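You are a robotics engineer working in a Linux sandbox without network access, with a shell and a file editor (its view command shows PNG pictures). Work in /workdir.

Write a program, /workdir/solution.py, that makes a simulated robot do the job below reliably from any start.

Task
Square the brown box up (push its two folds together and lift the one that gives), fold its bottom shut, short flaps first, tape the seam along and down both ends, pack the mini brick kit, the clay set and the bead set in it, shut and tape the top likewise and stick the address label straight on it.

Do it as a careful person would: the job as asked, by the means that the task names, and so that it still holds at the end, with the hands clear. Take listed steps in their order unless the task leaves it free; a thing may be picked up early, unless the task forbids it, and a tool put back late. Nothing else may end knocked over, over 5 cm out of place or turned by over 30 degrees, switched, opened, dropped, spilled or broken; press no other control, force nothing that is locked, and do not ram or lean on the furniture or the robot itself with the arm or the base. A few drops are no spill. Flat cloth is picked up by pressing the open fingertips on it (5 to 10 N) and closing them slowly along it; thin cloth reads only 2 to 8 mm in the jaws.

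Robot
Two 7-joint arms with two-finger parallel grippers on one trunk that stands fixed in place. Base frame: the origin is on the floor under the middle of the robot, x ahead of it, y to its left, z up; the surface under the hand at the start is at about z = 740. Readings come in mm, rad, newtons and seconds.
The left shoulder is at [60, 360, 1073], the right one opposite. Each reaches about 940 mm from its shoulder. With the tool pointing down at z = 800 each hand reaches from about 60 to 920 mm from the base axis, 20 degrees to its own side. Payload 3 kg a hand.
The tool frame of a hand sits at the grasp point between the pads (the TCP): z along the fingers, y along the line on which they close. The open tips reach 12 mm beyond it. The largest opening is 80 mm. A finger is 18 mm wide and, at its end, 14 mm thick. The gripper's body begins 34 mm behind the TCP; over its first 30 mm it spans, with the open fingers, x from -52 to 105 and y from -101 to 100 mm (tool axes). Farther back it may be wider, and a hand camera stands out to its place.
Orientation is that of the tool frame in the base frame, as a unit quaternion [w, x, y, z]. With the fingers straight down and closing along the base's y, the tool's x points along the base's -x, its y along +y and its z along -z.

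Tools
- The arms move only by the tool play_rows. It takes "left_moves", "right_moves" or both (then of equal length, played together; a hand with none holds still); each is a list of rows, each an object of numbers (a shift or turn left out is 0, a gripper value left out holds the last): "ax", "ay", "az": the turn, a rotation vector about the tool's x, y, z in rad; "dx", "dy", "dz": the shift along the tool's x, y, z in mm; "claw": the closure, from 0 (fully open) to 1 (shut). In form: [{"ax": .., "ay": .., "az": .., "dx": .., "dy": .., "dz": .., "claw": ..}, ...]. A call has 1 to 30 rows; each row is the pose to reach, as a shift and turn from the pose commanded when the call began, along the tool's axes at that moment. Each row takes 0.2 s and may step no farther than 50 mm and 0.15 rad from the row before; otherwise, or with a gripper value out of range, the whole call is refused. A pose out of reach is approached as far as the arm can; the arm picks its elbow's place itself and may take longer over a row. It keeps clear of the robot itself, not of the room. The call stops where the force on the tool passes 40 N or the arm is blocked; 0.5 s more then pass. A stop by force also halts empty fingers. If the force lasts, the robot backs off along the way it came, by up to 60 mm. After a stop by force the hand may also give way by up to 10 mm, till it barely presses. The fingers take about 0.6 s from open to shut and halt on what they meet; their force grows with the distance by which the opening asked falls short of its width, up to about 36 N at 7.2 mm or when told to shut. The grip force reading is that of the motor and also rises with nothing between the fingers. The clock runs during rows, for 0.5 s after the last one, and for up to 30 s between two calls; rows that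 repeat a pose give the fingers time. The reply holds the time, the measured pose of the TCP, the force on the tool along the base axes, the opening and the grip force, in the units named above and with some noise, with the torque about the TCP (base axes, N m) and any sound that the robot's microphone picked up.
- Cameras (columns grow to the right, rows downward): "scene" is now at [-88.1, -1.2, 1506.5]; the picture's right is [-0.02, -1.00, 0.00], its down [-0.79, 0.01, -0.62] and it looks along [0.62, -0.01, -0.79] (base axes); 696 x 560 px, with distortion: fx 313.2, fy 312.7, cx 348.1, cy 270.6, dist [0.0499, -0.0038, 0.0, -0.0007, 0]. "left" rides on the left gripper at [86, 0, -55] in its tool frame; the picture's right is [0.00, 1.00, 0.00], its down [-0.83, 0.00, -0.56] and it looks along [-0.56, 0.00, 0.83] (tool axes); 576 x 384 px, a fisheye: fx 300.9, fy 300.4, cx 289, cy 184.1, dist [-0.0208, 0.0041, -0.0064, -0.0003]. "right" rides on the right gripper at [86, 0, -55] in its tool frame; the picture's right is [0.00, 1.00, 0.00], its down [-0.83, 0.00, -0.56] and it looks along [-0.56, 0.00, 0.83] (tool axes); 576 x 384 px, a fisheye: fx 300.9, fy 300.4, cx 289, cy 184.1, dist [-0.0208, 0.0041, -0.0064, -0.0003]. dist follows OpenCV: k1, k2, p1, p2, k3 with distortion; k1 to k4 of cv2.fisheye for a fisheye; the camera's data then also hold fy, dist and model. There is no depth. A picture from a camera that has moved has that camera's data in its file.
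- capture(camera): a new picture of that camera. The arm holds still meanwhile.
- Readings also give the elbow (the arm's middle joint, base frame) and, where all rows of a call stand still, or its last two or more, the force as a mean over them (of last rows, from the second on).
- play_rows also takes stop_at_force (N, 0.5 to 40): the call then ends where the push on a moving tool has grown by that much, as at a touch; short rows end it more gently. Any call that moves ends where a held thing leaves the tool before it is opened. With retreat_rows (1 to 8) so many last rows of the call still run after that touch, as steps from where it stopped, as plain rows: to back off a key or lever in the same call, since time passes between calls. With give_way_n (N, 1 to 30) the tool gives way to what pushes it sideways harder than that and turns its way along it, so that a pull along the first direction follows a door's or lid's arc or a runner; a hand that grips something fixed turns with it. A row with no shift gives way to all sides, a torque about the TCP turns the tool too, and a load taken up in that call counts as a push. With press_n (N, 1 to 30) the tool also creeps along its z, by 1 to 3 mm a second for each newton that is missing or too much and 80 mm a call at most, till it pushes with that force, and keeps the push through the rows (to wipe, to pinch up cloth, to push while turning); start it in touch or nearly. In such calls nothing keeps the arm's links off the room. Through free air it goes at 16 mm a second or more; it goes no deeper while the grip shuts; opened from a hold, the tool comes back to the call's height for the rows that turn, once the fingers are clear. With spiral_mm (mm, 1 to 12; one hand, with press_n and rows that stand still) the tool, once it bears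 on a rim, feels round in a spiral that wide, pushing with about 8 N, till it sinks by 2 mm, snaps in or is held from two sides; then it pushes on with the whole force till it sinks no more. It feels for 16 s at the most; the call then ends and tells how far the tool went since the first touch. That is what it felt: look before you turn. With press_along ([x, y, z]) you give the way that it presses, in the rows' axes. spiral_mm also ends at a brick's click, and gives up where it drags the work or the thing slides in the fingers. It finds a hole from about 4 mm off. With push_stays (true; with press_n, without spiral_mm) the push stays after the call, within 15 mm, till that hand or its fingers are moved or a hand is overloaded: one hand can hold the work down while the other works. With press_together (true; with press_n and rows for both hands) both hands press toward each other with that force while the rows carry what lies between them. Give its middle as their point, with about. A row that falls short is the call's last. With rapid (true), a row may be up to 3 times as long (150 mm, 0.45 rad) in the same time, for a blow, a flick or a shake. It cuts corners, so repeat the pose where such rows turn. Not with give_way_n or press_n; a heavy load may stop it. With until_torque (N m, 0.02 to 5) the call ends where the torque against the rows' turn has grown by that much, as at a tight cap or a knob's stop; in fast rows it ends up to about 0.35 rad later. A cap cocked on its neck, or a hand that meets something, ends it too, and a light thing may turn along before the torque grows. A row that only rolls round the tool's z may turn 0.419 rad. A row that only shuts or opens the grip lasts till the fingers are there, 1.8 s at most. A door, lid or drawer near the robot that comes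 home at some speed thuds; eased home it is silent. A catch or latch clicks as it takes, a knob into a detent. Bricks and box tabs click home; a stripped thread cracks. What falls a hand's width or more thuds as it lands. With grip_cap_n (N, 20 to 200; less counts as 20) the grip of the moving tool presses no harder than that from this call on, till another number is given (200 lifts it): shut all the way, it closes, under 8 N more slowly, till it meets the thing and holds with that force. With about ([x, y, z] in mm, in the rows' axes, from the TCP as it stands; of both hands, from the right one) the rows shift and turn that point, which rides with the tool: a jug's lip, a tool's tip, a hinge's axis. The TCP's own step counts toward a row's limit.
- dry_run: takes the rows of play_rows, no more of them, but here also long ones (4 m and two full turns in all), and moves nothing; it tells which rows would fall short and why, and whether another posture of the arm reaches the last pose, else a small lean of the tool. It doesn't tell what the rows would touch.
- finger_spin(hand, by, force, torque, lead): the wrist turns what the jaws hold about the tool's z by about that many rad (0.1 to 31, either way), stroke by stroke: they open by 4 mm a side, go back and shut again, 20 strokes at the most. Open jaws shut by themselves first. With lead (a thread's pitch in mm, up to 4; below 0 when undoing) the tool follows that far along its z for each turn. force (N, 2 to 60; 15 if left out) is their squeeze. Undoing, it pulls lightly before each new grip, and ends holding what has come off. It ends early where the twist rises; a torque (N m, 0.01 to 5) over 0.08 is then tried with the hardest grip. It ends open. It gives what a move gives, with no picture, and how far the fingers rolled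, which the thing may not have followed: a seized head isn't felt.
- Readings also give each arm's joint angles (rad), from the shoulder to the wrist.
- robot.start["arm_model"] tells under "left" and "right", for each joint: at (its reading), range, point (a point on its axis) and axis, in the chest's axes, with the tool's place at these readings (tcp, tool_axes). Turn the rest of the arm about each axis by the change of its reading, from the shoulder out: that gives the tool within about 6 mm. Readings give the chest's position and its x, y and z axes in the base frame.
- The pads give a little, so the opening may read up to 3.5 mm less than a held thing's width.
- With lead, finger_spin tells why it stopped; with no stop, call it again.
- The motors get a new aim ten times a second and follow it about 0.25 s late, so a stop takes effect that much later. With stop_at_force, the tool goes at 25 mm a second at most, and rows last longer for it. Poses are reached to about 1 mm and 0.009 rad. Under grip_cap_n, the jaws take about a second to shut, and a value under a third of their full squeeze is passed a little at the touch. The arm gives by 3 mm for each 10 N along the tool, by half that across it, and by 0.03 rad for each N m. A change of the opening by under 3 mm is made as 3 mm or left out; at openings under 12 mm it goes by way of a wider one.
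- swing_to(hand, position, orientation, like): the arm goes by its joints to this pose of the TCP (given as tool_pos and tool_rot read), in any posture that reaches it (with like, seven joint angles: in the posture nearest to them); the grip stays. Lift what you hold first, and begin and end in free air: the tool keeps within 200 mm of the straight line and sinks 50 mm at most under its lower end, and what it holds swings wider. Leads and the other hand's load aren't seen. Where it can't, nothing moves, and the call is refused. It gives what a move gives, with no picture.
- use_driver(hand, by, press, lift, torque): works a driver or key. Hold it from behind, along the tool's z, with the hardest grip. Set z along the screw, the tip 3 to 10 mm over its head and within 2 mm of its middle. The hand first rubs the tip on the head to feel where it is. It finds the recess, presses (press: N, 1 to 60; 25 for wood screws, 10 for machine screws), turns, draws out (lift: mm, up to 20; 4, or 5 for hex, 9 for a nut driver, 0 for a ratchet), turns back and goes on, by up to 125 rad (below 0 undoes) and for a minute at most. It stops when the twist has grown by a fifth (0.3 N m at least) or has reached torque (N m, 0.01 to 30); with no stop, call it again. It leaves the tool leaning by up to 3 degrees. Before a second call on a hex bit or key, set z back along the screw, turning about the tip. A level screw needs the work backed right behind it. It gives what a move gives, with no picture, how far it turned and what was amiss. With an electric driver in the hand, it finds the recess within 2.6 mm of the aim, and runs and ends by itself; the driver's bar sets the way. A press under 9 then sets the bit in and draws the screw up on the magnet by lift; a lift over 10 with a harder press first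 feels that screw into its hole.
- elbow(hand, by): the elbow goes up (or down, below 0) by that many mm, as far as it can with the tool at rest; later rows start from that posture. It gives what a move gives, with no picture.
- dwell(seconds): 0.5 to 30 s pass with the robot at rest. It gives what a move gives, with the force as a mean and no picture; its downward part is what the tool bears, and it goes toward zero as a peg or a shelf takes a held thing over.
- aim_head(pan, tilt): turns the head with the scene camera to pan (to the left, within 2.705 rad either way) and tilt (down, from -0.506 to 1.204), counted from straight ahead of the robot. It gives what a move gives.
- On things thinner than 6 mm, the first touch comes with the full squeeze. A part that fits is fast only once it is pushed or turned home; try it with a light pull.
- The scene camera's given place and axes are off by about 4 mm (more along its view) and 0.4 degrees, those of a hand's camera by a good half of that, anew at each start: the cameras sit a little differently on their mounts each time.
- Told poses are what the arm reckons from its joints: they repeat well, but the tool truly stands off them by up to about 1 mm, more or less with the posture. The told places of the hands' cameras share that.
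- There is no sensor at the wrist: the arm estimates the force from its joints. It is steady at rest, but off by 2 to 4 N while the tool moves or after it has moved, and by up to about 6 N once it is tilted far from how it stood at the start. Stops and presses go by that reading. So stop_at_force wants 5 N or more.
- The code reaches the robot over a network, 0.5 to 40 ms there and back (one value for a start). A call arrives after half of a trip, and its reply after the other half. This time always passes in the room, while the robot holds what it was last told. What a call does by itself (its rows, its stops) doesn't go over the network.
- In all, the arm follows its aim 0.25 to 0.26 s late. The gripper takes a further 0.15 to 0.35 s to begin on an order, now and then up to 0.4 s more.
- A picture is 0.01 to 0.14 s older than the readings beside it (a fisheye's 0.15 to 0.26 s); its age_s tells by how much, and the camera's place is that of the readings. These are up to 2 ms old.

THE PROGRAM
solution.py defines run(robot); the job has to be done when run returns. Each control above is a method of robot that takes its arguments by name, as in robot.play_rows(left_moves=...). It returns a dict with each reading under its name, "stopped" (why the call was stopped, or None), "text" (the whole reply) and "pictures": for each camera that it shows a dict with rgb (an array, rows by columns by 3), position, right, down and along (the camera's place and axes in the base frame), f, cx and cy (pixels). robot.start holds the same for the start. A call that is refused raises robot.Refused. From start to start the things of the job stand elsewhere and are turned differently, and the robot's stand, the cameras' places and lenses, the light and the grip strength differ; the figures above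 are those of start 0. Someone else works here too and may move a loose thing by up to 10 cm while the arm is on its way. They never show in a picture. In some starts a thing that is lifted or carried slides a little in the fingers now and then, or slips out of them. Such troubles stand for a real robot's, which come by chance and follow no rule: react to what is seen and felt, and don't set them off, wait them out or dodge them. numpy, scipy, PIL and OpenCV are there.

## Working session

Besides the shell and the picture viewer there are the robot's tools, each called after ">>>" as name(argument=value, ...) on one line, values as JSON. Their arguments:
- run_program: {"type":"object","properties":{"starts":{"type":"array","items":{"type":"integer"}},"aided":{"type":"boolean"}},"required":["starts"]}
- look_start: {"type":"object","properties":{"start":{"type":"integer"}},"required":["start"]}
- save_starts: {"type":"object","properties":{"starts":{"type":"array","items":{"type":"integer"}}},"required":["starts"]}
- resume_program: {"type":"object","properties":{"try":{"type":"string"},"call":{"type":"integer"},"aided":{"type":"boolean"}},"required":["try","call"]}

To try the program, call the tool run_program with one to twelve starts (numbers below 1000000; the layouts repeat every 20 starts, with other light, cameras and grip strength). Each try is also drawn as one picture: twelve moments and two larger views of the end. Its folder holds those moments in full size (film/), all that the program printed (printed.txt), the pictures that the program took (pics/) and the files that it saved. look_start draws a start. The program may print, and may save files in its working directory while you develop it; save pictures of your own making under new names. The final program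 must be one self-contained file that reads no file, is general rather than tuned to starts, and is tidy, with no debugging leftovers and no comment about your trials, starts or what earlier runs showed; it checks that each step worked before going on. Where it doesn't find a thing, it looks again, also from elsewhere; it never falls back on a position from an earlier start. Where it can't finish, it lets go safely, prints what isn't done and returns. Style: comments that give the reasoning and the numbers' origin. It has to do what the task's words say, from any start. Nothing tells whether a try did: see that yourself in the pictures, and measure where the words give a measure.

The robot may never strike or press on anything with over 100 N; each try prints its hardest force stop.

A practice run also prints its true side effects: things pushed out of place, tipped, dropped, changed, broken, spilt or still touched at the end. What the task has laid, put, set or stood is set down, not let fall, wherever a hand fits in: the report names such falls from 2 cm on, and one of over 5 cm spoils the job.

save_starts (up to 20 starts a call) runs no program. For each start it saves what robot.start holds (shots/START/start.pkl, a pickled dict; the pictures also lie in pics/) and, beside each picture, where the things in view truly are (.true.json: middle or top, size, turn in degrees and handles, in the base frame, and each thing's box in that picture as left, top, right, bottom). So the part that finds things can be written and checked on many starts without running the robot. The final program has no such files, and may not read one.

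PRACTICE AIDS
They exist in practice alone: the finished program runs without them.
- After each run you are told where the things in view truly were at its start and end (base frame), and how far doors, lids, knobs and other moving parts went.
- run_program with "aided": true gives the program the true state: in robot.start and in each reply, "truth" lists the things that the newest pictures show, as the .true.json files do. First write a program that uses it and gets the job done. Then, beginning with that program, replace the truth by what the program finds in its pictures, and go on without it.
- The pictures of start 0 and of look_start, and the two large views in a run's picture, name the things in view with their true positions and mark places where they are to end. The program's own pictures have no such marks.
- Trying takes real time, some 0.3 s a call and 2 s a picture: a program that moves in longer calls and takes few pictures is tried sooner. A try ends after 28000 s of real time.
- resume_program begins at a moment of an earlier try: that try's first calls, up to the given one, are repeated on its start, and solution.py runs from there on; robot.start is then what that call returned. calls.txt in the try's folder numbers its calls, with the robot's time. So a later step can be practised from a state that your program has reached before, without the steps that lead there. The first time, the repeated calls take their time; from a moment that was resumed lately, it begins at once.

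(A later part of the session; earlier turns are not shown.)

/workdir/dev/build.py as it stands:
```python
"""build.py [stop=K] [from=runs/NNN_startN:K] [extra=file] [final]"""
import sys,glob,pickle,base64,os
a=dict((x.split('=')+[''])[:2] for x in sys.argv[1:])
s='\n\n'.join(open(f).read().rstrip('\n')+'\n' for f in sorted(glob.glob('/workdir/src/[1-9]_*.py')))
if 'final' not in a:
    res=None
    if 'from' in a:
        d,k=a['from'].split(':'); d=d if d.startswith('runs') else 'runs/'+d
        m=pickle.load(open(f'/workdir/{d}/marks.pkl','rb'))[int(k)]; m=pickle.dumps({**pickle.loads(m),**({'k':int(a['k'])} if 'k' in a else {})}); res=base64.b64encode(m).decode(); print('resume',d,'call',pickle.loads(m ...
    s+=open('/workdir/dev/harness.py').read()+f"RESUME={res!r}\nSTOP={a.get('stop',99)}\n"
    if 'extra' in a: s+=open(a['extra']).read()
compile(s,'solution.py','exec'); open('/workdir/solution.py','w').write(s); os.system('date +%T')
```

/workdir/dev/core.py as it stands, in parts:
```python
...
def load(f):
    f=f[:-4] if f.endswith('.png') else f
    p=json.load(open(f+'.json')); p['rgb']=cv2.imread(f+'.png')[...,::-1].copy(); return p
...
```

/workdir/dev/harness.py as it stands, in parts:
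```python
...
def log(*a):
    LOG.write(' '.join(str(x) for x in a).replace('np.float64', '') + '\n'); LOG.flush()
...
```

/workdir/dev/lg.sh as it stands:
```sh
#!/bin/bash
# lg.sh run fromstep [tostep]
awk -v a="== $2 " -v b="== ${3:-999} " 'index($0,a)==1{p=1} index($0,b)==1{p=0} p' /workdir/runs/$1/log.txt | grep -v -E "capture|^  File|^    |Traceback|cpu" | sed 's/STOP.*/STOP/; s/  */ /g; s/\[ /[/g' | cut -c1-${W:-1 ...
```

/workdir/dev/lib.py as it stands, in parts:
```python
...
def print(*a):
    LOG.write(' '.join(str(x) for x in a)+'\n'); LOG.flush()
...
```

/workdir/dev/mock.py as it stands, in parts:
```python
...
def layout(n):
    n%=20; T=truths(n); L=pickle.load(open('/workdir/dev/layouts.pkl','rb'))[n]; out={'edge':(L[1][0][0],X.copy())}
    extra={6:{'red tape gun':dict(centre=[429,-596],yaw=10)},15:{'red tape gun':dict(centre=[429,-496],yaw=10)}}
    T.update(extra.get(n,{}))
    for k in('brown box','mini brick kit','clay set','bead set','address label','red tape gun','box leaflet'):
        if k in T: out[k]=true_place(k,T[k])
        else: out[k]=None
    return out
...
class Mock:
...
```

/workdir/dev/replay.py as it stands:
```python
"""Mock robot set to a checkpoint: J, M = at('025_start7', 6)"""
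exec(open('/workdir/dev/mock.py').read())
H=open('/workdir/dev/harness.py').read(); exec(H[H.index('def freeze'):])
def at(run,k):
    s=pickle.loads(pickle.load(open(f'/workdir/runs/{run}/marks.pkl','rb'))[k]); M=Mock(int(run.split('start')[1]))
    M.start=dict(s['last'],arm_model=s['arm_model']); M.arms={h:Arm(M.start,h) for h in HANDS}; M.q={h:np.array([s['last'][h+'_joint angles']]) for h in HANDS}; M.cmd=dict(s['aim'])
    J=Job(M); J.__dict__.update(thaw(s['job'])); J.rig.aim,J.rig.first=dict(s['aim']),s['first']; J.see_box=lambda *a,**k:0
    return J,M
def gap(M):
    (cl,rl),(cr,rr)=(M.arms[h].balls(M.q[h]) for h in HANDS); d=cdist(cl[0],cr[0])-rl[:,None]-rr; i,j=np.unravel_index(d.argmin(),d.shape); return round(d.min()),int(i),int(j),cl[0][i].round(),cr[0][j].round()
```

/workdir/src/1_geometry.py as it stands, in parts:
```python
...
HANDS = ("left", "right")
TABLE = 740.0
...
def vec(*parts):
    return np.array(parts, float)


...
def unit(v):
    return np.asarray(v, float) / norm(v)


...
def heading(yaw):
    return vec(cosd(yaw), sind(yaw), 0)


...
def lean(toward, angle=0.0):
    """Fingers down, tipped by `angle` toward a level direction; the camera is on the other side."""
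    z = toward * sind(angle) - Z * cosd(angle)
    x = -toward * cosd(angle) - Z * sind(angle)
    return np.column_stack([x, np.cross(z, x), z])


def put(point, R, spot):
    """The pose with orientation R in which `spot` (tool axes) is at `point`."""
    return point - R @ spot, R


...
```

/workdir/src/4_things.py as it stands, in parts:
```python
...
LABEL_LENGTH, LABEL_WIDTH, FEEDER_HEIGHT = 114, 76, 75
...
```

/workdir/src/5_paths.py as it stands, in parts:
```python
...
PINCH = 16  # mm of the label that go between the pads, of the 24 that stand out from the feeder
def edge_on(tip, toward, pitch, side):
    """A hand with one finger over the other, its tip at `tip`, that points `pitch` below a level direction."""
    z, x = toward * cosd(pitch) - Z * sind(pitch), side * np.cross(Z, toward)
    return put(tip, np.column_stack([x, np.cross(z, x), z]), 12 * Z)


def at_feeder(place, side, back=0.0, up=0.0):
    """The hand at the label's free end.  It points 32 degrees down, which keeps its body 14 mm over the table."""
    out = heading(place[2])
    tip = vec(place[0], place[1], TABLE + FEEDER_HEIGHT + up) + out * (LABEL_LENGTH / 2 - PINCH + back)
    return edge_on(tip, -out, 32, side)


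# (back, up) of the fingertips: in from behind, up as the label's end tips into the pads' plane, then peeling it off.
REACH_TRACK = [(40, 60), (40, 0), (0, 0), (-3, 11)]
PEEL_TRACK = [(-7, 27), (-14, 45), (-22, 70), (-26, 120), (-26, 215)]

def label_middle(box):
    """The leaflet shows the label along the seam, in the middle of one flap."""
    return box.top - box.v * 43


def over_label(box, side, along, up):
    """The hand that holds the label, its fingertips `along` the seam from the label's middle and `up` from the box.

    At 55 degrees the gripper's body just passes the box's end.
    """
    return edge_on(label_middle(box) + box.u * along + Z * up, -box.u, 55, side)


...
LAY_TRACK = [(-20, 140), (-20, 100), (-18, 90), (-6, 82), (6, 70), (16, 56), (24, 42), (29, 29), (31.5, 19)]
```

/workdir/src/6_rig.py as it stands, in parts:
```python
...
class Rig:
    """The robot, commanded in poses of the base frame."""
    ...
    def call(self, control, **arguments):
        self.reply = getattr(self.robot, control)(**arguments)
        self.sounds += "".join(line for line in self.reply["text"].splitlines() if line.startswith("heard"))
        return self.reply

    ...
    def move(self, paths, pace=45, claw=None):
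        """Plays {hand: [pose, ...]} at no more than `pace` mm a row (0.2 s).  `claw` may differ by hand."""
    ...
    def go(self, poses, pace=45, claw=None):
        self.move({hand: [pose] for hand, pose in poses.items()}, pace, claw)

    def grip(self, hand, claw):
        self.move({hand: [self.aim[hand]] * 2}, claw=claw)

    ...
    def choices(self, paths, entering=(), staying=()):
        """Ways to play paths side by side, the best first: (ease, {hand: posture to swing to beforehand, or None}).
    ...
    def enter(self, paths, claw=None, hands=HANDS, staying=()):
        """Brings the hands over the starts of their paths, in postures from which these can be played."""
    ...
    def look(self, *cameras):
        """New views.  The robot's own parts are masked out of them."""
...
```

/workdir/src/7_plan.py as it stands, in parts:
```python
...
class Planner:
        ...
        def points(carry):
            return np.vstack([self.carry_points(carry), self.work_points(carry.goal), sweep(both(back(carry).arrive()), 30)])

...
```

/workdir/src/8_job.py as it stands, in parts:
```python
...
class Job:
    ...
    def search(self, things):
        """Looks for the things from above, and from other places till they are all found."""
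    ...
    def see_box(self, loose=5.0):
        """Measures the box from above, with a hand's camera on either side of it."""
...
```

View /workdir/runs/038_start7/film.png

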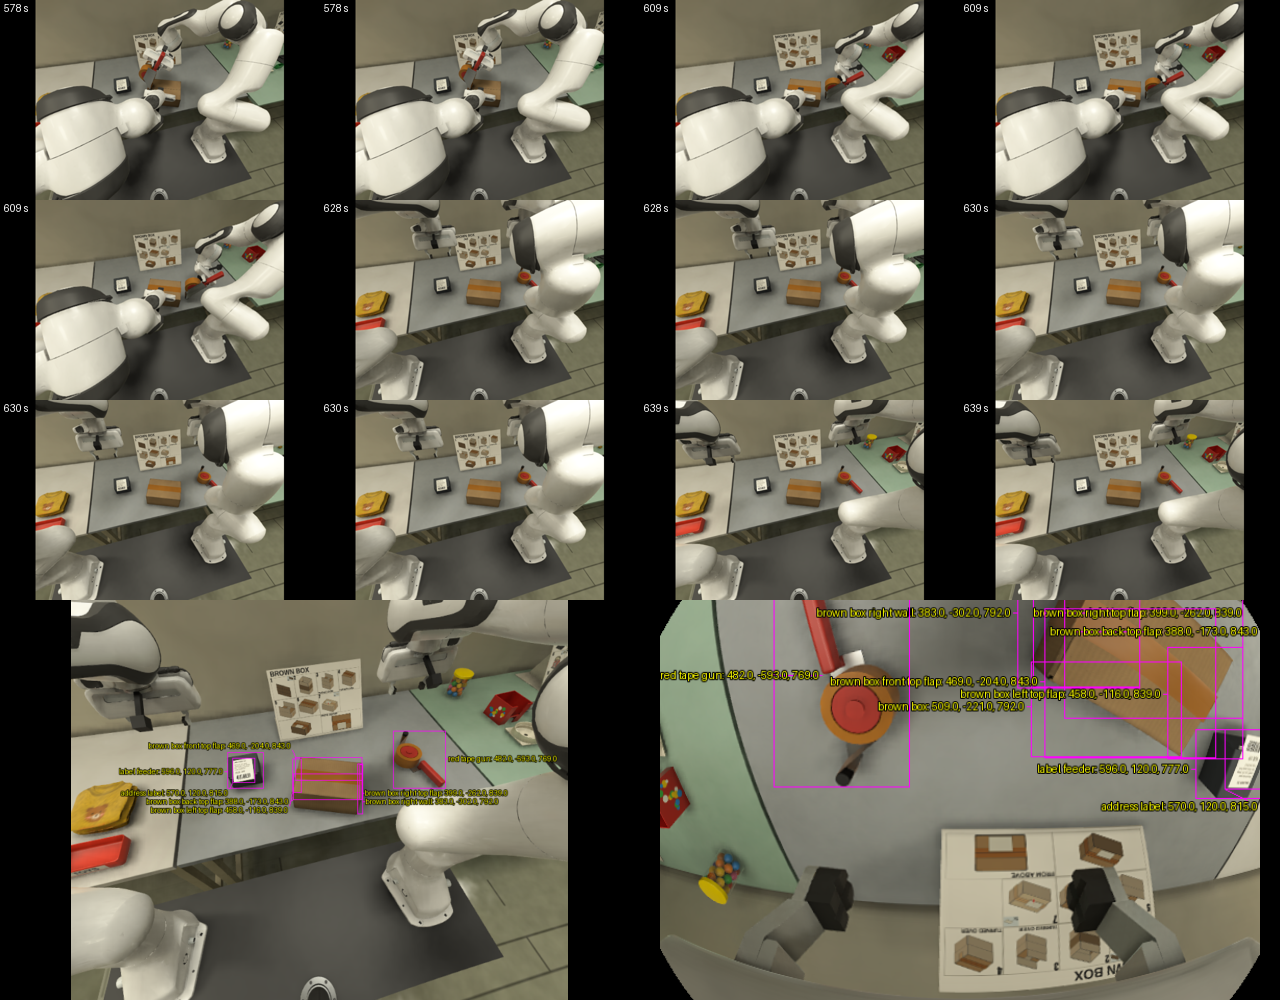

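```bash
cd /workdir; tail -40 runs/038_start7/log.txt | cut -c1-260; cat runs/038_start7/printed.txt | cut -c1-400 | head -40; cat dev/core.py
```

```text
== 90 label
  #481 625s rise L[ 376 -157 1130] F[0 1 0] w80 T[-0.2  0.2 -0.4] R[ 437 -617 1131] F[ 0 -2  0] w64 box[ 509 -221 792] y-112 w90 b90,90,90,90 t90,90,90,90 
  #482 628s enter L[ 484   50 1130] F[-1 -1  2] w80 R[ 483 -429 1130] F[-1 -2  0] w80 
  #483 capture scene
  #484 capture left
  #485 capture right
  refit [ 429. -189.   68.] -> [ 426.5 -187.6   68. ] skew -0.5 flaps [89. 88. 82. 81. 89. 90. 92. 91.] match 0.87 true [ 428.5 -189.   792.  -112.    90. ]
  #486 630s enter L[ 490  120 1130] F[ 0 -1  0] w80 R[ 499 -440 1130] F[0 0 0] w80 
  #487 capture scene
  #488 capture left
  #489 capture right
  find address label: [568.8 120.6 179.9] (0.0s) err [-1.2  0.6 -0.1]
(array([ 419.5, -248.8,  974.5]), array([[ 0.4, -0.9, -0.1],
       [-0.9, -0.4,  0.3],
       [-0.4,  0. , -0.9]]))
  #490 634s swing swing_to L[ 470  230 1130] F[ 0 -1  0] w80 ql[ 0.3 -0.4  0.   2.3  0.   1.2  0.3] 
  #491 636s swing swing_to R[ 470 -430 1130] F[ 0 -2  1] w80 qr[-0.2 -0.4 -0.   2.4 -0.   1.2 -0.2] 
  #492 638s swing swing_to L[ 470  230 1130] F[ 0 -1  1] w80 ql[ 0.3 -0.4  0.   2.3  0.   1.2  0.3] 
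  #493 639s swing swing_to R[ 470 -430 1130] F[ 0 -2  1] w80 qr[-0.2 -0.4 -0.   2.4 -0.   1.2 -0.2] 
Traceback (most recent call last):
  File "solution.py", line 1871, in after
    rig.enter({'left':path+lay,'right':[pr]*len(path+lay)},{'left':.6,'right':0}); rig.go({'left':path[0],'right':pr})
    ~~~~~~~~~^^^^^^^^^^^^^^^^^^^^^^^^^^^^^^^^^^^^^^^^^^^^^^^^^^^^^^^^^^^^^^^^^^^^
  File "solution.py", line 1048, in enter
    raise Trouble("the arms find no posture for the next step")
<run_path>.Trouble: the arms find no posture for the next step

== end (call 493, 639s)
reached 28 at 623s
import glob,json,pickle,sys,os
for f in sorted(glob.glob('/workdir/src/[1-9]_*.py')): exec(compile(open(f).read(),f,'exec'))
np.set_printoptions(suppress=True,precision=1,linewidth=200)
def load(f):
    f=f[:-4] if f.endswith('.png') else f
    p=json.load(open(f+'.json')); p['rgb']=cv2.imread(f+'.png')[...,::-1].copy(); return p
def truths(n):
    T={}
    for f in glob.glob(f'/workdir/shots/{n}/pics/*.true.json'):
        for t in json.load(open(f))['things']: T[t['name']]=t
    return T
def tile(ims,cols):
    H=max(i.shape[0] for i in ims);W=max(i.shape[1] for i in ims)
    ims=[np.pad(i,((0,H-i.shape[0]+2),(0,W-i.shape[1]+2),(0,0))) for i in ims]
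    while len(ims)%cols: ims.append(np.zeros_like(ims[0]))
    return np.vstack([np.hstack(ims[i:i+cols]) for i in range(0,len(ims),cols)])
def show(view,shapes=(),mask=None):
    h=view.hsv.copy(); h[...,0]%=360; im=np.clip(cv2.cvtColor(h,cv2.COLOR_HSV2BGR)*130,0,255).astype(np.uint8); im[~view.valid]//=3
    if mask is not None:
        cv2.drawContours(im,cv2.findContours(mask.astype(np.uint8),cv2.RETR_LIST,cv2.CHAIN_APPROX_NONE)[0],-1,(255,255,0),1)
    for parts in shapes:
        w,n,_=outline(view,parts)
        for p in view.pixels(w@np.vstack(parts)): cv2.circle(im,tuple(np.round(p*4).astype(int).tolist()),3,(0,255,255),-1,shift=2)
    return im
```

```bash
cd /workdir/dev; cat > l1.py <<'E'
exec(open('/workdir/dev/replay.py').read())
J,M=at('038_start7',28); rig=J.rig
L=pickle.load(open('layouts.pkl','rb'))
def ease(hand,path):
    c=rig.choices({hand:path}); return round(c[0][0],2) if c else -9
box=J.box
def over(box,d,side,along,up,v=-43,p=55):
    return edge_on(box.top+box.v*v+box.u*d*along+Z*up,-d*box.u,p,side)
for n in (7,18,4,12,2,19):
    pl=layout(n)['address label']
    for side in (1,-1):
        path=[at_feeder(pl,side,*s) for s in REACH_TRACK+PEEL_TRACK]
        o=f'{n} side {side} pick {ease("left",path)}'
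        for d in (1,-1):
            lay=[over(box,d,side,*s) for s in LAY_TRACK]
            o+=f' | d{d} lay {ease("left",lay)} both {ease("left",path+lay)}'
        print(o)
E
OMP_NUM_THREADS=1 python l1.py
```

```text
7 side 1 pick 0.4 | d1 lay 0.5 both 0.26 | d-1 lay 0.5 both 0.27
7 side -1 pick 0.4 | d1 lay 0.5 both 0.14 | d-1 lay 0.5 both 0.25
18 side 1 pick 0.26 | d1 lay 0.5 both 0.16 | d-1 lay 0.5 both 0.26
18 side -1 pick 0.25 | d1 lay 0.5 both 0.07 | d-1 lay 0.5 both 0.25
4 side 1 pick 0.5 | d1 lay 0.5 both 0.38 | d-1 lay 0.5 both 0.5
4 side -1 pick 0.5 | d1 lay 0.5 both 0.12 | d-1 lay 0.5 both 0.5
12 side 1 pick 0.5 | d1 lay 0.5 both 0.39 | d-1 lay 0.5 both 0.5
12 side -1 pick 0.5 | d1 lay 0.5 both -5.99 | d-1 lay 0.5 both 0.5
2 side 1 pick -3.28 | d1 lay 0.5 both -5.25 | d-1 lay 0.5 both -3.28
2 side -1 pick -2.72 | d1 lay 0.5 both -5.24 | d-1 lay 0.5 both -2.72
19 side 1 pick 0.3 | d1 lay 0.5 both 0.14 | d-1 lay 0.5 both 0.24
19 side -1 pick 0.3 | d1 lay 0.5 both 0.12 | d-1 lay 0.5 both 0.26
```

```bash
cd /workdir/dev; cat > l1.py <<'E'
exec(open('/workdir/dev/replay.py').read())
def over(box,d,side,along,up,v=-43,p=55):
    return edge_on(box.top+box.v*v+box.u*d*along+Z*up,-d*box.u,p,side)
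def atf(place, side, back, up, pitch):
    out = heading(place[2])
    tip = vec(place[0], place[1], TABLE + FEEDER_HEIGHT + up) + out * (LABEL_LENGTH / 2 - PINCH + back)
    return edge_on(tip, -out, pitch, side)
for n in range(20):
    M=Mock(n); rig=Rig(M)
    def ease(hand,path):
        c=rig.choices({hand:path}); return round(max(c[0][0],-1),2) if c else -9
    pl=layout(n)['address label']; o=f'{n} {pl.round()} sh {rig.arms["left"].points[1].round()}'
    for hand in HANDS:
      for pitch in (32,42):
        o+=f' {hand[0]}{pitch}:'
        for side in (1,-1):
            o+=f' {ease(hand,[atf(pl,side,*s,pitch) for s in REACH_TRACK+PEEL_TRACK])}'
    print(o)
E
OMP_NUM_THREADS=1 python l1.py
```

```text
0 [570. 120. 180.] sh [  60.  360. 1073.] l32: 0.4 0.4 l42: 0.41 0.41 r32: 0.5 0.5 r42: 0.5 0.5
1 [570. 170. 180.] sh [  60.  360. 1073.] l32: 0.33 0.33 l42: 0.34 0.34 r32: 0.5 0.5 r42: 0.5 0.5
2 [573. 281. 177.] sh [  60.  360. 1073.] l32: -1 -1 l42: 0.13 0.12 r32: 0.5 0.5 r42: 0.5 0.5
3 [640. 151. 180.] sh [  60.  360. 1073.] l32: 0.33 0.35 l42: 0.45 0.41 r32: 0.5 0.5 r42: 0.5 0.5
4 [647.  69. 194.] sh [  60.  360. 1073.] l32: 0.5 0.5 l42: 0.5 0.5 r32: 0.5 0.5 r42: 0.47 0.5
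5 [601. 133. 166.] sh [  60.  360. 1073.] l32: 0.03 0.02 l42: 0.25 0.23 r32: 0.5 0.5 r42: 0.5 0.5
6 [520. 120. 180.] sh [  60.  360. 1073.] l32: 0.27 0.27 l42: 0.28 0.28 r32: 0.5 0.5 r42: 0.5 0.5
7 [570. 120. 180.] sh [  60.  360. 1073.] l32: 0.4 0.4 l42: 0.41 0.41 r32: 0.5 0.5 r42: 0.5 0.5
8 [634. 149. 183.] sh [  60.  360. 1073.] l32: 0.44 0.44 l42: 0.47 0.46 r32: 0.5 0.5 r42: 0.5 0.5
9 [609. 186. 184.] sh [  60.  360. 1073.] l32: 0.37 0.38 l42: 0.42 0.41 r32: 0.5 0.5 r42: 0.5 0.5
10 [628. 214. 167.] sh [  60.  360. 1073.] l32: -1 -1 l42: 0.19 0.19 r32: 0.5 0.5 r42: 0.5 0.5
11 [659. 142. 167.] sh [  60.  360. 1073.] l32: 0.03 0.03 l42: 0.29 0.27 r32: 0.5 0.5 r42: 0.5 0.5
12 [640.  80. 204.] sh [  60.  360. 1073.] l32: 0.5 0.5 l42: 0.5 0.5 r32: 0.25 0.25 r42: 0.44 0.47
13 [570. 220. 180.] sh [  60.  360. 1073.] l32: 0.18 0.19 l42: 0.25 0.25 r32: 0.5 0.5 r42: 0.5 0.5
14 [692. 251. 183.] sh [  60.  360. 1073.] l32: 0.17 0.17 l42: 0.37 0.32 r32: 0.5 0.5 r42: 0.36 0.49
15 [520. 220. 180.] sh [  60.  360. 1073.] l32: 0.12 0.18 l42: 0.13 0.13 r32: 0.5 0.5 r42: 0.5 0.5
16 [670. 152. 200.] sh [  60.  360. 1073.] l32: 0.5 0.5 l42: 0.5 0.5 r32: 0.5 0.5 r42: 0.45 0.5
17 [639. 183. 153.] sh [  60.  360. 1073.] l32: 0.0 0.08 l42: 0.26 0.29 r32: 0.5 0.5 r42: 0.5 0.5
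18 [437.  11. 166.] sh [  60.  360. 1073.] l32: 0.26 0.25 l42: 0.27 0.27 r32: 0.5 0.5 r42: 0.5 0.5
19 [702. 155. 179.] sh [  60.  360. 1073.] l32: 0.3 0.3 l42: 0.43 0.34 r32: 0.5 0.5 r42: 0.49 0.5
```

```bash
cd /workdir/dev; cat > l1.py <<'E'
exec(open('/workdir/dev/replay.py').read())
J,M=at('038_start7',28); rig=J.rig
def lookat(eye,target):
    z=unit(target-eye); y=unit(np.cross(z,Z)); d=np.cross(z,y)
    C=np.column_stack([-y,-d,z]); M=np.column_stack([[0,1,0],unit([-.83,0,-.56]),unit([-.56,0,.83])])
    R=C@M.T; return eye-R@vec(86,0,-55),R
def ease(paths):
    c=rig.choices(paths); return round(c[0][0],2) if c else -9
box=J.box
def over(box,d,side,along,up,v=-43,p=55):
    return edge_on(box.top+box.v*v+box.u*d*along+Z*up,-d*box.u,p,side)
pl=layout(7)['address label']
for side in (1,-1):
  for d in (1,-1):
    path=[at_feeder(pl,side,*s) for s in REACH_TRACK+PEEL_TRACK]; lay=[over(box,d,side,*s) for s in LAY_TRACK]
    print(side,d,[ease({'right':path+lay,'left':[(vec(450,y,1130),lean(X))]*len(path+lay)}) for y in (300,400,500)])
    t=label_middle(box)+Z*20
    for e in ((150,150,130),(100,200,130),(150,-150,130),(200,0,200),(200,100,150),(50,230,110)):
        pr=lookat(t+box.u*e[0]+box.v*e[1]+Z*e[2],t); print('   ',e,pr[0].round(),ease({'right':lay,'left':[pr]*len(lay)}))
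E
OMP_NUM_THREADS=1 python l1.py
```

```text
1 1 [np.float64(-0.41), np.float64(0.38), np.float64(0.5)]
    (150, 150, 130) [ 491. -129.  981.] -0.73
    (100, 200, 130) [ 511. -163.  983.] -0.72
    (150, -150, 130) [346. -71. 981.] -0.73
    (200, 0, 200) [ 428.  -75. 1028.] -1.26
    (200, 100, 150) [482. -91. 997.] -1.12
    (50, 230, 110) [ 521. -195.  973.] -9
1 -1 [np.float64(-0.71), np.float64(-0.71), np.float64(-0.71)]
    (150, 150, 130) [ 491. -129.  981.] 0.08
    (100, 200, 130) [ 511. -163.  983.] 0.12
    (150, -150, 130) [346. -71. 981.] 0.04
    (200, 0, 200) [ 428.  -75. 1028.] -0.25
    (200, 100, 150) [482. -91. 997.] 0.12
    (50, 230, 110) [ 521. -195.  973.] -9
-1 1 [np.float64(0.05), np.float64(0.5), np.float64(0.5)]
    (150, 150, 130) [ 491. -129.  981.] -0.73
    (100, 200, 130) [ 511. -163.  983.] -0.72
    (150, -150, 130) [346. -71. 981.] -0.73
    (200, 0, 200) [ 428.  -75. 1028.] -1.26
    (200, 100, 150) [482. -91. 997.] -1.12
    (50, 230, 110) [ 521. -195.  973.] -9
-1 -1 [np.float64(0.02), np.float64(0.02), np.float64(0.02)]
    (150, 150, 130) [ 491. -129.  981.] 0.04
    (100, 200, 130) [ 511. -163.  983.] -0.06
    (150, -150, 130) [346. -71. 981.] 0.08
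    (200, 0, 200) [ 428.  -75. 1028.] -0.25
    (200, 100, 150) [482. -91. 997.] 0.12
    (50, 230, 110) [ 521. -195.  973.] -9
```

```bash
cd /workdir/dev; cat > l1.py <<'E'
exec(open('/workdir/dev/replay.py').read())
J,M=at('038_start7',28); rig=J.rig
def lookat(eye,target):
    z=unit(target-eye); y=unit(np.cross(z,Z)); d=np.cross(z,y)
    C=np.column_stack([-y,-d,z]); M=np.column_stack([[0,1,0],unit([-.83,0,-.56]),unit([-.56,0,.83])])
    R=C@M.T; return eye-R@vec(86,0,-55),R
def ease(paths):
    c=rig.choices(paths); return round(float(c[0][0]),2) if c else -9
box=J.box
for side in (1,-1):
    lay=[over_label(box,side,*s) for s in LAY_TRACK]
    t=label_middle(box)+Z*20
    for e in ((-200,150,130),(-150,200,110),(-200,-150,130),(-250,0,130),(-230,100,100),(-120,-230,110)):
        pr=lookat(t+box.u*e[0]+box.v*e[1]+Z*e[2],t); print('   ',side,e,pr[0].round(),ease({'left':lay,'right':[pr]*len(lay)}))
    for back,up,tip in((-150,100,20),(-170,120,30),(-120,80,30),(-40,0,35),(-40,0,45)):
      for flip in (1,-1):
        pr=put(label_middle(box)+box.u*back+Z*up,lean(flip*box.u,flip*tip),12*Z); print('  lean',side,back,up,tip,flip,ease({'left':lay if up else lay[-1:],'right':[pr]*(len(lay) if up else 1)}))
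E
OMP_NUM_THREADS=1 python l1.py
```

```text
    1 (-200, 150, 130) [ 427. -316.  988.] 0.45
    1 (-150, 200, 110) [ 466. -300.  975.] 0.38
    1 (-200, -150, 130) [ 262. -249.  988.] -11.53
    1 (-250, 0, 130) [ 334. -310.  988.] 0.02
    1 (-230, 100, 100) [ 393. -322.  968.] 0.3
    1 (-120, -230, 110) [ 233. -188.  976.] -10.97
  lean 1 -150 100 20 1 0.01
  lean 1 -150 100 20 -1 -0.28
  lean 1 -170 120 30 1 0.0
  lean 1 -170 120 30 -1 0.0
  lean 1 -120 80 30 1 -0.71
  lean 1 -120 80 30 -1 -0.67
  lean 1 -40 0 35 1 0.01
  lean 1 -40 0 35 -1 -0.58
  lean 1 -40 0 45 1 0.02
  lean 1 -40 0 45 -1 -0.38
    -1 (-200, 150, 130) [ 427. -316.  988.] 0.45
    -1 (-150, 200, 110) [ 466. -300.  975.] 0.5
    -1 (-200, -150, 130) [ 262. -249.  988.] -11.53
    -1 (-250, 0, 130) [ 334. -310.  988.] 0.02
    -1 (-230, 100, 100) [ 393. -322.  968.] 0.3
    -1 (-120, -230, 110) [ 233. -188.  976.] -10.97
  lean -1 -150 100 20 1 0.01
  lean -1 -150 100 20 -1 -0.28
  lean -1 -170 120 30 1 0.0
  lean -1 -170 120 30 -1 0.0
  lean -1 -120 80 30 1 -0.71
  lean -1 -120 80 30 -1 -0.67
  lean -1 -40 0 35 1 0.01
  lean -1 -40 0 35 -1 -0.58
  lean -1 -40 0 45 1 0.02
  lean -1 -40 0 45 -1 -0.38
```

```bash
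cd /workdir; python - <<'E'
import re
p='src/5_paths.py'; s=open(p).read()
s=s.replace('''"""The hand at the label's free end.  It points 32 degrees down, which keeps its body 14 mm over the table."""''','''"""The hand at the label's free end.  It points 42 degrees down, which keeps its body off the table."""''')
s=s.replace("return edge_on(tip, -out, 32, side)","return edge_on(tip, -out, 42, side)")
s=s.replace("REACH_TRACK = [(40, 60), (40, 0), (0, 0), (-3, 11)]","REACH_TRACK = [(40, 60), (40, 0), (0, 0), (-5, 14)]")
s=s.replace("PEEL_TRACK = [(-7, 27), (-14, 45), (-22, 70), (-26, 120), (-26, 215)]","PEEL_TRACK = [(-10, 30), (-17, 48), (-25, 72), (-28, 120), (-28, 215)]")
open(p,'w').write(s)
E
cat > dev/x5.py <<'E'
def lookat(eye,target,x=None):
    z=unit(target-eye); y=unit(np.cross(z,Z)); d=np.cross(z,y)
    C=np.column_stack([-y,-d,z]); M=np.column_stack([[0,1,0],unit([-.83,0,-.56]),unit([-.56,0,.83])])
    R=C@M.T; return eye-R@vec(86,0,-55),R
def lab(P):
    t=P.T['address label']; log('     label',{k:v for k,v in t.items() if k not in('name','box','size')})
def after(job,P):
    rig=job.rig
    try:
        log('== 90 label'); job.see_box(); job.search([job.label])
        pl=job.label.place; side=1
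        box=job.box; t=label_middle(box)+Z*20; pr=lookat(t-box.u*150+box.v*200+Z*110,t); log(pr, box.place)
        path=[at_feeder(pl,side,*s) for s in REACH_TRACK+PEEL_TRACK]; lay=[over_label(box,side,*s) for s in LAY_TRACK]
        rig.enter({'left':path+lay,'right':[pr]*len(path+lay)},{'left':.6,'right':0}); rig.go({'left':path[0],'right':pr})
        rig.move({'left':path[1:4]},12)
        rig.grip('left',1)
        for p in path[4:]: rig.go({'left':p},8 if p[0][2]<900 else 25)
        rig.go({'left':lay[0]},25); rig.look('right','left'); lab(P)
        for k,p in enumerate(lay[1:]):
            rig.go({'left':p},6); rig.look('right'); lab(P)
        rig.call('dwell',seconds=1)
        rig.grip('left',.9); rig.look('right'); lab(P)
        for k,s in enumerate(((38,20),(48,21),(65,24),(75,60))):
            rig.go({'left':over_label(box,side,*s)},5); rig.look('right'); lab(P)
    except Exception as e: log(traceback.format_exc())
E
python dev/build.py from=037_start7:28 extra=dev/x5.py
```

```text
22:52:08
resume runs/037_start7 call 480
```

>>> resume_program(try="runs/037_start7", call=480, aided=true)

```text
start 7: the program ran to its end; ended at 674 s after 50 calls; force stops 0; side effects: none; picture: runs/039_start7/film.png
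truly, at the start (base frame, mm): brown box middle [470.0, -155.0, 742.0], turned -90.0 degrees; mini brick kit middle [314.0, 197.0, 760.0], turned 87.0 degrees; brown box inside top [425.0, -155.0, 828.0], turned -90.0 degrees; clay set middle [426.0, 196.0, 760.0], turned -67.0 degrees; bead set middle [692.0, -53.0, 757.0], turned 8.0 degrees; address label middle [570.0, 120.0, 815.0], turned -90.0 degrees; label feeder middle [596.0, 120.0, 777.0], turned -90.0 degrees; brown box back top flap middle [564.0, -325.0, 752.0], turned to 0.0 degrees (shut 90.0, open 0.0); brown box front top flap middle [564.0, -155.0, 742.0], turned to 0.0 degrees (shut 90.0, open 0.0); brown box left top flap middle [560.0, -120.0, 749.0], turned to 0.0 degrees (shut 90.0, open 0.0); brown box back wall middle [470.0, -325.0, 752.0], turned to 178.0 degrees (shut 90.0, open 0.0); brown box left wall middle [470.0, -120.0, 749.0], turned to 2.0 degrees (shut 90.0, open 0.0); brown box back bottom flap middle [376.0, -325.0, 752.0], turned to 0.0 degrees (shut 90.0, open 0.0); brown box front bottom flap middle [376.0, -155.0, 742.0], turned to 0.0 degrees (shut 90.0, open 0.0); brown box left bottom flap middle [380.0, -120.0, 749.0], turned to 0.0 degrees (shut 90.0, open 0.0); box leaflet middle [869.0, -260.0, 873.0], turned -90.0 degrees
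truly, at the end (base frame, mm): brown box middle [509.0, -219.0, 792.0], turned -113.0 degrees; address label middle [388.0, -168.0, 845.0], turned 157.0 degrees; brown box left top flap middle [460.0, -113.0, 839.0], turned to 89.9 degrees (shut 90.0, open 0.0); brown box back top flap middle [389.0, -169.0, 843.0], turned to 90.2 degrees (shut 90.0, open 0.0); brown box left wall middle [476.0, -74.0, 792.0], turned to 89.6 degrees (shut 90.0, open 0.0); brown box front top flap middle [470.0, -202.0, 843.0], turned to 90.2 degrees (shut 90.0, open 0.0); brown box back wall middle [349.0, -153.0, 792.0], turned to 90.4 degrees (shut 90.0, open 0.0); brown box right top flap middle [399.0, -258.0, 839.0], turned to 89.9 degrees (shut 90.0, open 0.0); brown box right wall middle [382.0, -298.0, 792.0], turned to 89.6 degrees (shut 90.0, open 0.0); label feeder middle [596.0, 120.0, 777.0], turned -90.0 degrees; red tape gun middle [482.0, -593.0, 769.0], turned 10.0 degrees; box leaflet middle [869.0, -260.0, 873.0], turned -90.0 degrees
truly, parts that move: brown box back top flap turns from 90 (shut) to 0 (open) degrees: 0 at the start, 0 to 90.3 on the way, 90.2 at the end; brown box front top flap turns from 90 (shut) to 0 (open) degrees: 0 at the start, 0 to 90.2 on the way, 90.2 at the end; brown box left top flap turns from 90 (shut) to 0 (open) degrees: 0 at the start, 0 to 90 on the way, 89.9 at the end; brown box back wall turns from 90 (shut) to 0 (open) degrees: 178 at the start, 90.4 to 178 on the way, 90.4 at the end; brown box left wall turns from 90 (shut) to 0 (open) degrees: 2 at the start, 2 to 89.6 on the way, 89.6 at the end; brown box back bottom flap turns from 90 (shut) to 0 (open) degrees: 0 at the start, 0 to 90 on the way, 90 at the end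; brown box front bottom flap turns from 90 (shut) to 0 (open) degrees: 0 at the start, 0 to 90 on the way, 90 at the end; brown box left bottom flap turns from 90 (shut) to 0 (open) degrees: 0 at the start, 0 to 0 on the way, 0 at the end
reached 28 at 623s
```

```bash
cd /workdir; W=230 dev/lg.sh 039_start7 90 | grep -v refit; grep label runs/039_start7/log.txt | cut -c1-200; ls runs/039_start7/pics/*right.png | tr '\n' ' '; cat dev/crop.py
```

```text
== 90 label
 #481 625s rise L[376 -157 1130] F[0 1 0] w80 T[-0.2 0.2 -0.4] R[437 -617 1131] F[0 -2 0] w64 box[509 -221 792] y-112 w90 b90,90,90,90 t90,90,90,90 
 #482 628s enter L[484 50 1130] F[-1 -1 2] w80 R[483 -429 1130] F[-1 -2 0] w80 
 #486 630s enter L[489 120 1130] F[0 -1 1] w80 R[499 -440 1130] F[-2 -1 0] w80 
 find address label: [569.2 120.1 179.9] (0.0s) err [-0.8 0.1 -0.1]
(array([463.2, -298.1, 974.9]), array([[0.4, -0.9, -0.3],
 #490 634s enter R[463 -298 1130] F[0 -2 -2] w80 
 #491 638s swing swing_to L[480 120 1130] F[0 1 -1] w80 ql[-1.5 0.8 2.2 2.6 -1.6 1.1 0. ] 
 #492 639s enter L[480 120 1130] F[0 1 -1] w32 R[462 -298 1130] F[-1 -2 -2] w80 
 #493 642s L[479 120 883] F[1 0 0] w32 R[464 -298 975] F[-2 0 0] w80 
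 #494 644s L[523 120 837] F[-6 2 0] w32 
 #495 646s grip L[524 120 837] F[-2 -1 0] w0 
 #496 647s L[530 120 853] F[-1 2 0] w0 T[-0.3 0.1 -0.5] 
 #497 648s L[536 120 871] F[0 1 0] w0 
 #498 649s L[544 119 895] F[1 0 0] w0 
 #499 650s L[548 120 943] F[-1 0 -1] w0 
 #500 652s L[547 120 1039] F[0 -1 0] w0 
 #501 655s L[382 -184 995] F[0 -1 2] w0 T[0.2 0.3 -0.2] 
 #504 657s L[382 -184 955] F[-1 0 1] w0 
 #506 658s L[383 -182 945] F[1 0 2] w0 
 #508 659s L[388 -171 938] F[0 -1 2] w0 
 #510 661s L[392 -160 926] F[0 -2 2] w0 T[0.3 0.2 -0.3] 
 #512 662s L[395 -151 912] F[1 -1 3] w0 
 #514 663s L[398 -144 898] F[-1 -1 0] w0 
 #516 664s L[400 -138 884] F[2 -1 1] w0 
 #518 665s L[401 -136 874] F[1 0 2] w0 
 #520 667s dwell 
 #521 668s grip L[401 -136 874] F[1 0 2] w9 box[509 -219 792] y-113 w90 b90,90,90,90 t90,90,90,90 
 #523 669s L[403 -130 875] F[1 0 2] w9 
 #525 670s L[407 -120 876] F[0 -2 1] w9 
 #527 672s L[414 -105 879] F[-1 -2 1] w9 
 #529 674s L[418 -95 915] F[-1 -1 0] w9 
== end (call 530, 674s)
== 90 label
  find address label: [569.2 120.1 179.9] (0.0s) err [-0.8  0.1 -0.1]
     label {'centre': [373.0, -206.0, 949.0], 'yaw': 158.0, 'tilt': 64, 'foot_top_z': [899.0, 1000.0]}
     label {'centre': [373.0, -206.0, 910.0], 'yaw': 158.0, 'tilt': 64, 'foot_top_z': [859.0, 960.0]}
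     label {'centre': [374.0, -204.0, 899.0], 'yaw': 158.0, 'tilt': 63, 'foot_top_z': [849.0, 950.0]}
     label {'centre': [378.0, -195.0, 893.0], 'yaw': 158.0, 'tilt': 59, 'foot_top_z': [844.0, 942.0]}
     label {'centre': [379.0, -192.0, 887.0], 'yaw': 158.0, 'tilt': 49, 'foot_top_z': [844.0, 930.0]}
     label {'centre': [381.0, -188.0, 880.0], 'yaw': 158.0, 'tilt': 39, 'foot_top_z': [844.0, 916.0]}
     label {'centre': [383.0, -183.0, 873.0], 'yaw': 158.0, 'tilt': 30, 'foot_top_z': [844.0, 902.0]}
     label {'centre': [384.0, -180.0, 867.0], 'yaw': 158.0, 'tilt': 19, 'foot_top_z': [844.0, 889.0]}
     label {'centre': [384.0, -178.0, 862.0], 'yaw': 158.0, 'tilt': 4, 'foot_top_z': [844.0, 879.0]}
     label {'centre': [385.0, -175.0, 861.0], 'yaw': 157.0, 'tilt': 0, 'foot_top_z': [845.0, 877.0]}
     label {'centre': [386.0, -172.0, 861.0], 'yaw': 157.0, 'tilt': 10, 'foot_top_z': [845.0, 877.0]}
     label {'centre': [387.0, -170.0, 858.0], 'yaw': 157.0, 'tilt': 13, 'foot_top_z': [845.0, 871.0]}
     label {'centre': [388.0, -168.0, 845.0], 'yaw': 157.0, 'tilt': 0, 'foot_top_z': [845.0, 845.0]}
     label {'centre': [388.0, -168.0, 845.0], 'yaw': 157.0, 'tilt': 0, 'foot_top_z': [845.0, 845.0]}
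runs/039_start7/pics/542_right.png runs/039_start7/pics/546_right.png runs/039_start7/pics/559_right.png runs/039_start7/pics/562_right.png runs/039_start7/pics/564_right.png runs/039_start7/pics/566_right.png runs/039_start7/pics/568_right.png runs/039_start7/pics/570_right.png runs/039_start7/pics/573_right.png runs/039_start7/pics/575_right.png runs/039_start7/pics/577_right.png runs/039_start7/pics/580_right.png runs/039_start7/pics/582_right.png runs/039_start7/pics/584_right.png runs/039_start7/pics/586_right.png runs/039_start7/pics/588_right.png import sys,cv2,numpy as np
# crop.py x0 y0 x1 y1 scale cols files
x0,y0,x1,y1=map(int,sys.argv[1:5]); sc=float(sys.argv[5]); cols=int(sys.argv[6]); ims=[]
for f in sys.argv[7:]:
    im=cv2.resize(cv2.imread(f)[y0:y1,x0:x1],None,fx=sc,fy=sc,interpolation=cv2.INTER_CUBIC); im=(255*(im/255.)**.8).astype(np.uint8)
    cv2.putText(im,f.split('/')[-1],(3,14),0,.5,(0,255,255),1); ims.append(im)
while len(ims)%cols: ims.append(np.zeros_like(ims[0]))
cv2.imwrite('/workdir/m.png',np.vstack([np.hstack(ims[i:i+cols]) for i in range(0,len(ims),cols)]))
```

```bash
cd /workdir; P=runs/039_start7/pics; python dev/crop.py 110 0 470 260 0.9 4 $P/{559,562,566,570,573,575,577,580,582,584,586,588}_right.png
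```

```text
(no output)
```

View /workdir/m.png

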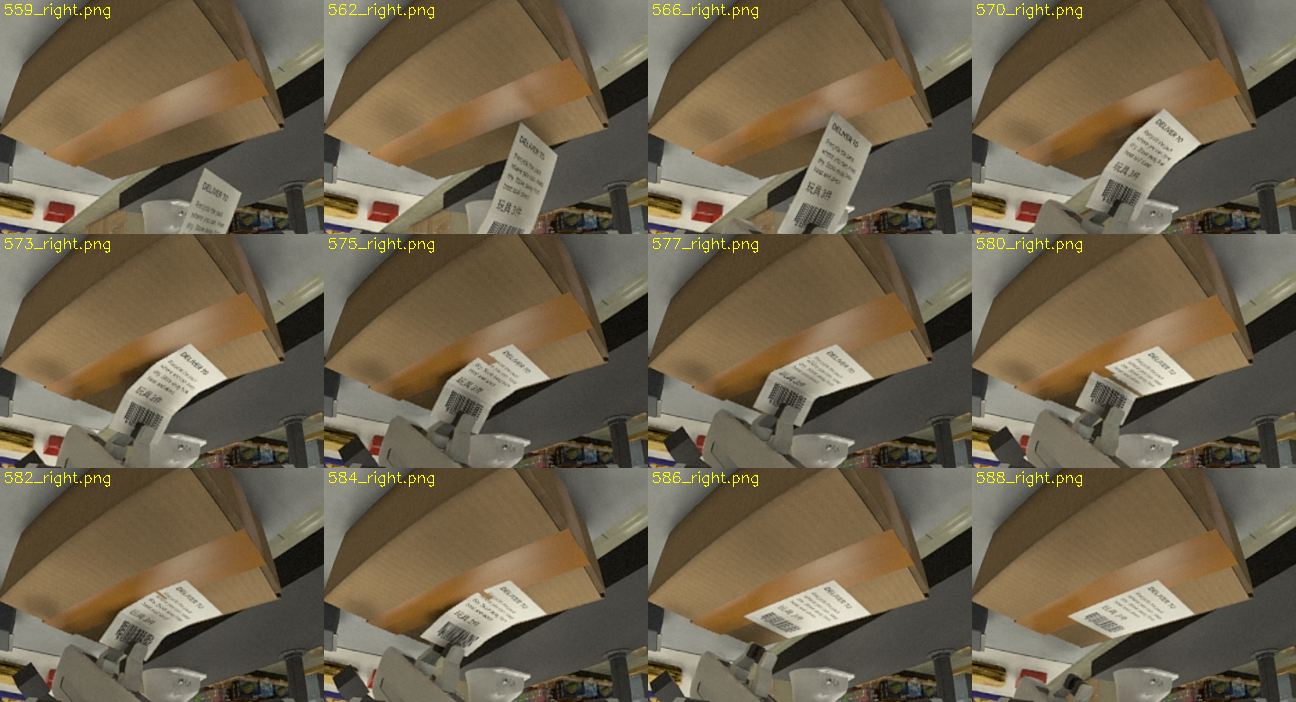

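```bash
cd /workdir; W=200 dev/lg.sh 037_start7 22 28 | cut -c1-150 | head -80
```

```text
(no output)
```

```bash
cd /workdir; grep -n "^==" runs/037_start7/log.txt runs/036_start7/log.txt runs/035_start7/log.txt runs/034_start7/log.txt; grep -E "heard|^==" runs/037_start7/log.txt | sed 's/  */ /g' | cut -c1-170
```

```text
runs/037_start7/log.txt:1:== 25 tape the top's seam (call 441, 579s)
runs/037_start7/log.txt:26:== 26 cut the tape (call 464, 604s)
runs/037_start7/log.txt:35:== 27 put the tape gun back (call 471, 610s)
runs/037_start7/log.txt:46:== 90 label
runs/037_start7/log.txt:87:== end (call 515, 656s)
runs/036_start7/log.txt:1:== 25 tape the top's seam (call 441, 579s)
runs/036_start7/log.txt:18:== end (call 455, 594s)
runs/035_start7/log.txt:1:== 25 tape the top's seam (call 441, 579s)
runs/035_start7/log.txt:18:== end (call 455, 594s)
runs/034_start7/log.txt:1:== 25 tape the top's seam (call 441, 579s)
runs/034_start7/log.txt:26:== 26 cut the tape (call 464, 604s)
runs/034_start7/log.txt:36:== 90 patch
runs/034_start7/log.txt:94:== end (call 524, 670s)
== 25 tape the top's seam (call 441, 579s)
 #444 582s roll L[ 370 -150 860] F[-1 3 17] w80 R[ 441 -159 1041] F[0 0 1] w22 T[ 0.5 0.1 -0.5] | heard: rip 
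 #445 583s roll L[ 370 -150 860] F[-1 2 17] w80 R[ 431 -182 1038] F[1 0 1] w22 T[ 0.8 0.2 -0.4] | heard: rip 
 #446 584s roll L[ 370 -150 860] F[-1 2 18] w80 R[ 422 -205 1036] F[-1 0 0] w22 T[ 0.8 0.1 -0.5] | heard: rip 
 #447 585s roll L[ 370 -150 860] F[-1 2 17] w80 R[ 412 -229 1033] F[1 0 0] w22 T[ 0.8 0.1 -0.4] | heard: rip 
 #448 586s roll L[ 370 -150 860] F[-1 2 17] w80 R[ 403 -252 1029] F[ 0 -1 2] w22 T[ 1.1 0.1 -0.6] | heard: rip 
 #449 587s roll L[ 370 -150 860] F[-1 2 17] w80 R[ 394 -275 1026] F[-1 0 2] w22 T[ 1.1 0. -0.5] | heard: rip 
 #450 588s roll L[ 370 -150 860] F[-1 3 17] w80 R[ 385 -297 1022] F[0 1 1] w22 T[ 1. 0.1 -0.4] | heard: rip 
 #452 590s roll L[ 370 -150 860] F[-1 2 18] w80 R[ 367 -343 1013] F[-1 0 1] w22 T[ 1.1 0. -0.4] | heard: rip 
 #453 592s roll L[ 370 -150 860] F[ 0 1 17] w80 R[ 357 -366 1007] F[0 0 1] w22 T[ 1.3 -0.1 -0.6] | heard: rip 
 #454 593s roll L[ 370 -150 860] F[ 0 2 17] w80 R[ 348 -388 1002] F[0 0 1] w22 T[ 1.3 -0. -0.4] | heard: rip 
 #455 594s roll L[ 370 -150 860] F[-1 1 17] w80 R[ 339 -410 997] F[-1 0 3] w22 T[ 1.3 -0.3 -0.5] | heard: rip 
 #459 600s roll L[ 370 -150 860] F[-1 2 17] w80 R[ 320 -459 945] F[-3 -6 -6] w22 T[-0.3 0.4 -0.6] | heard: rip 
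 #461 601s roll L[ 370 -150 860] F[-1 2 17] w80 R[ 320 -458 933] F[-2 -5 -6] w22 T[-0.5 0.6 -0.3] | heard: rip 
 #463 603s roll L[ 370 -150 860] F[-1 2 18] w80 R[ 320 -458 909] F[-3 -6 -6] w22 T[-0.6 0.6 -0.4] | heard: rip 
 #464 604s roll L[ 370 -150 860] F[-1 3 18] w80 R[ 321 -458 897] F[-3 -8 -6] w22 T[-0.5 0.7 -0.6] | heard: snap, rip 
== 26 cut the tape (call 464, 604s)
 #469 608s cut_tape L[ 370 -150 860] F[ 0 2 17] w80 R[ 343 -402 952] F[-2 -6 -6] w22 T[-0.4 0.6 -0.5] | heard: snap 
== 27 put the tape gun back (call 471, 610s)
== 90 label
== end (call 515, 656s)
```

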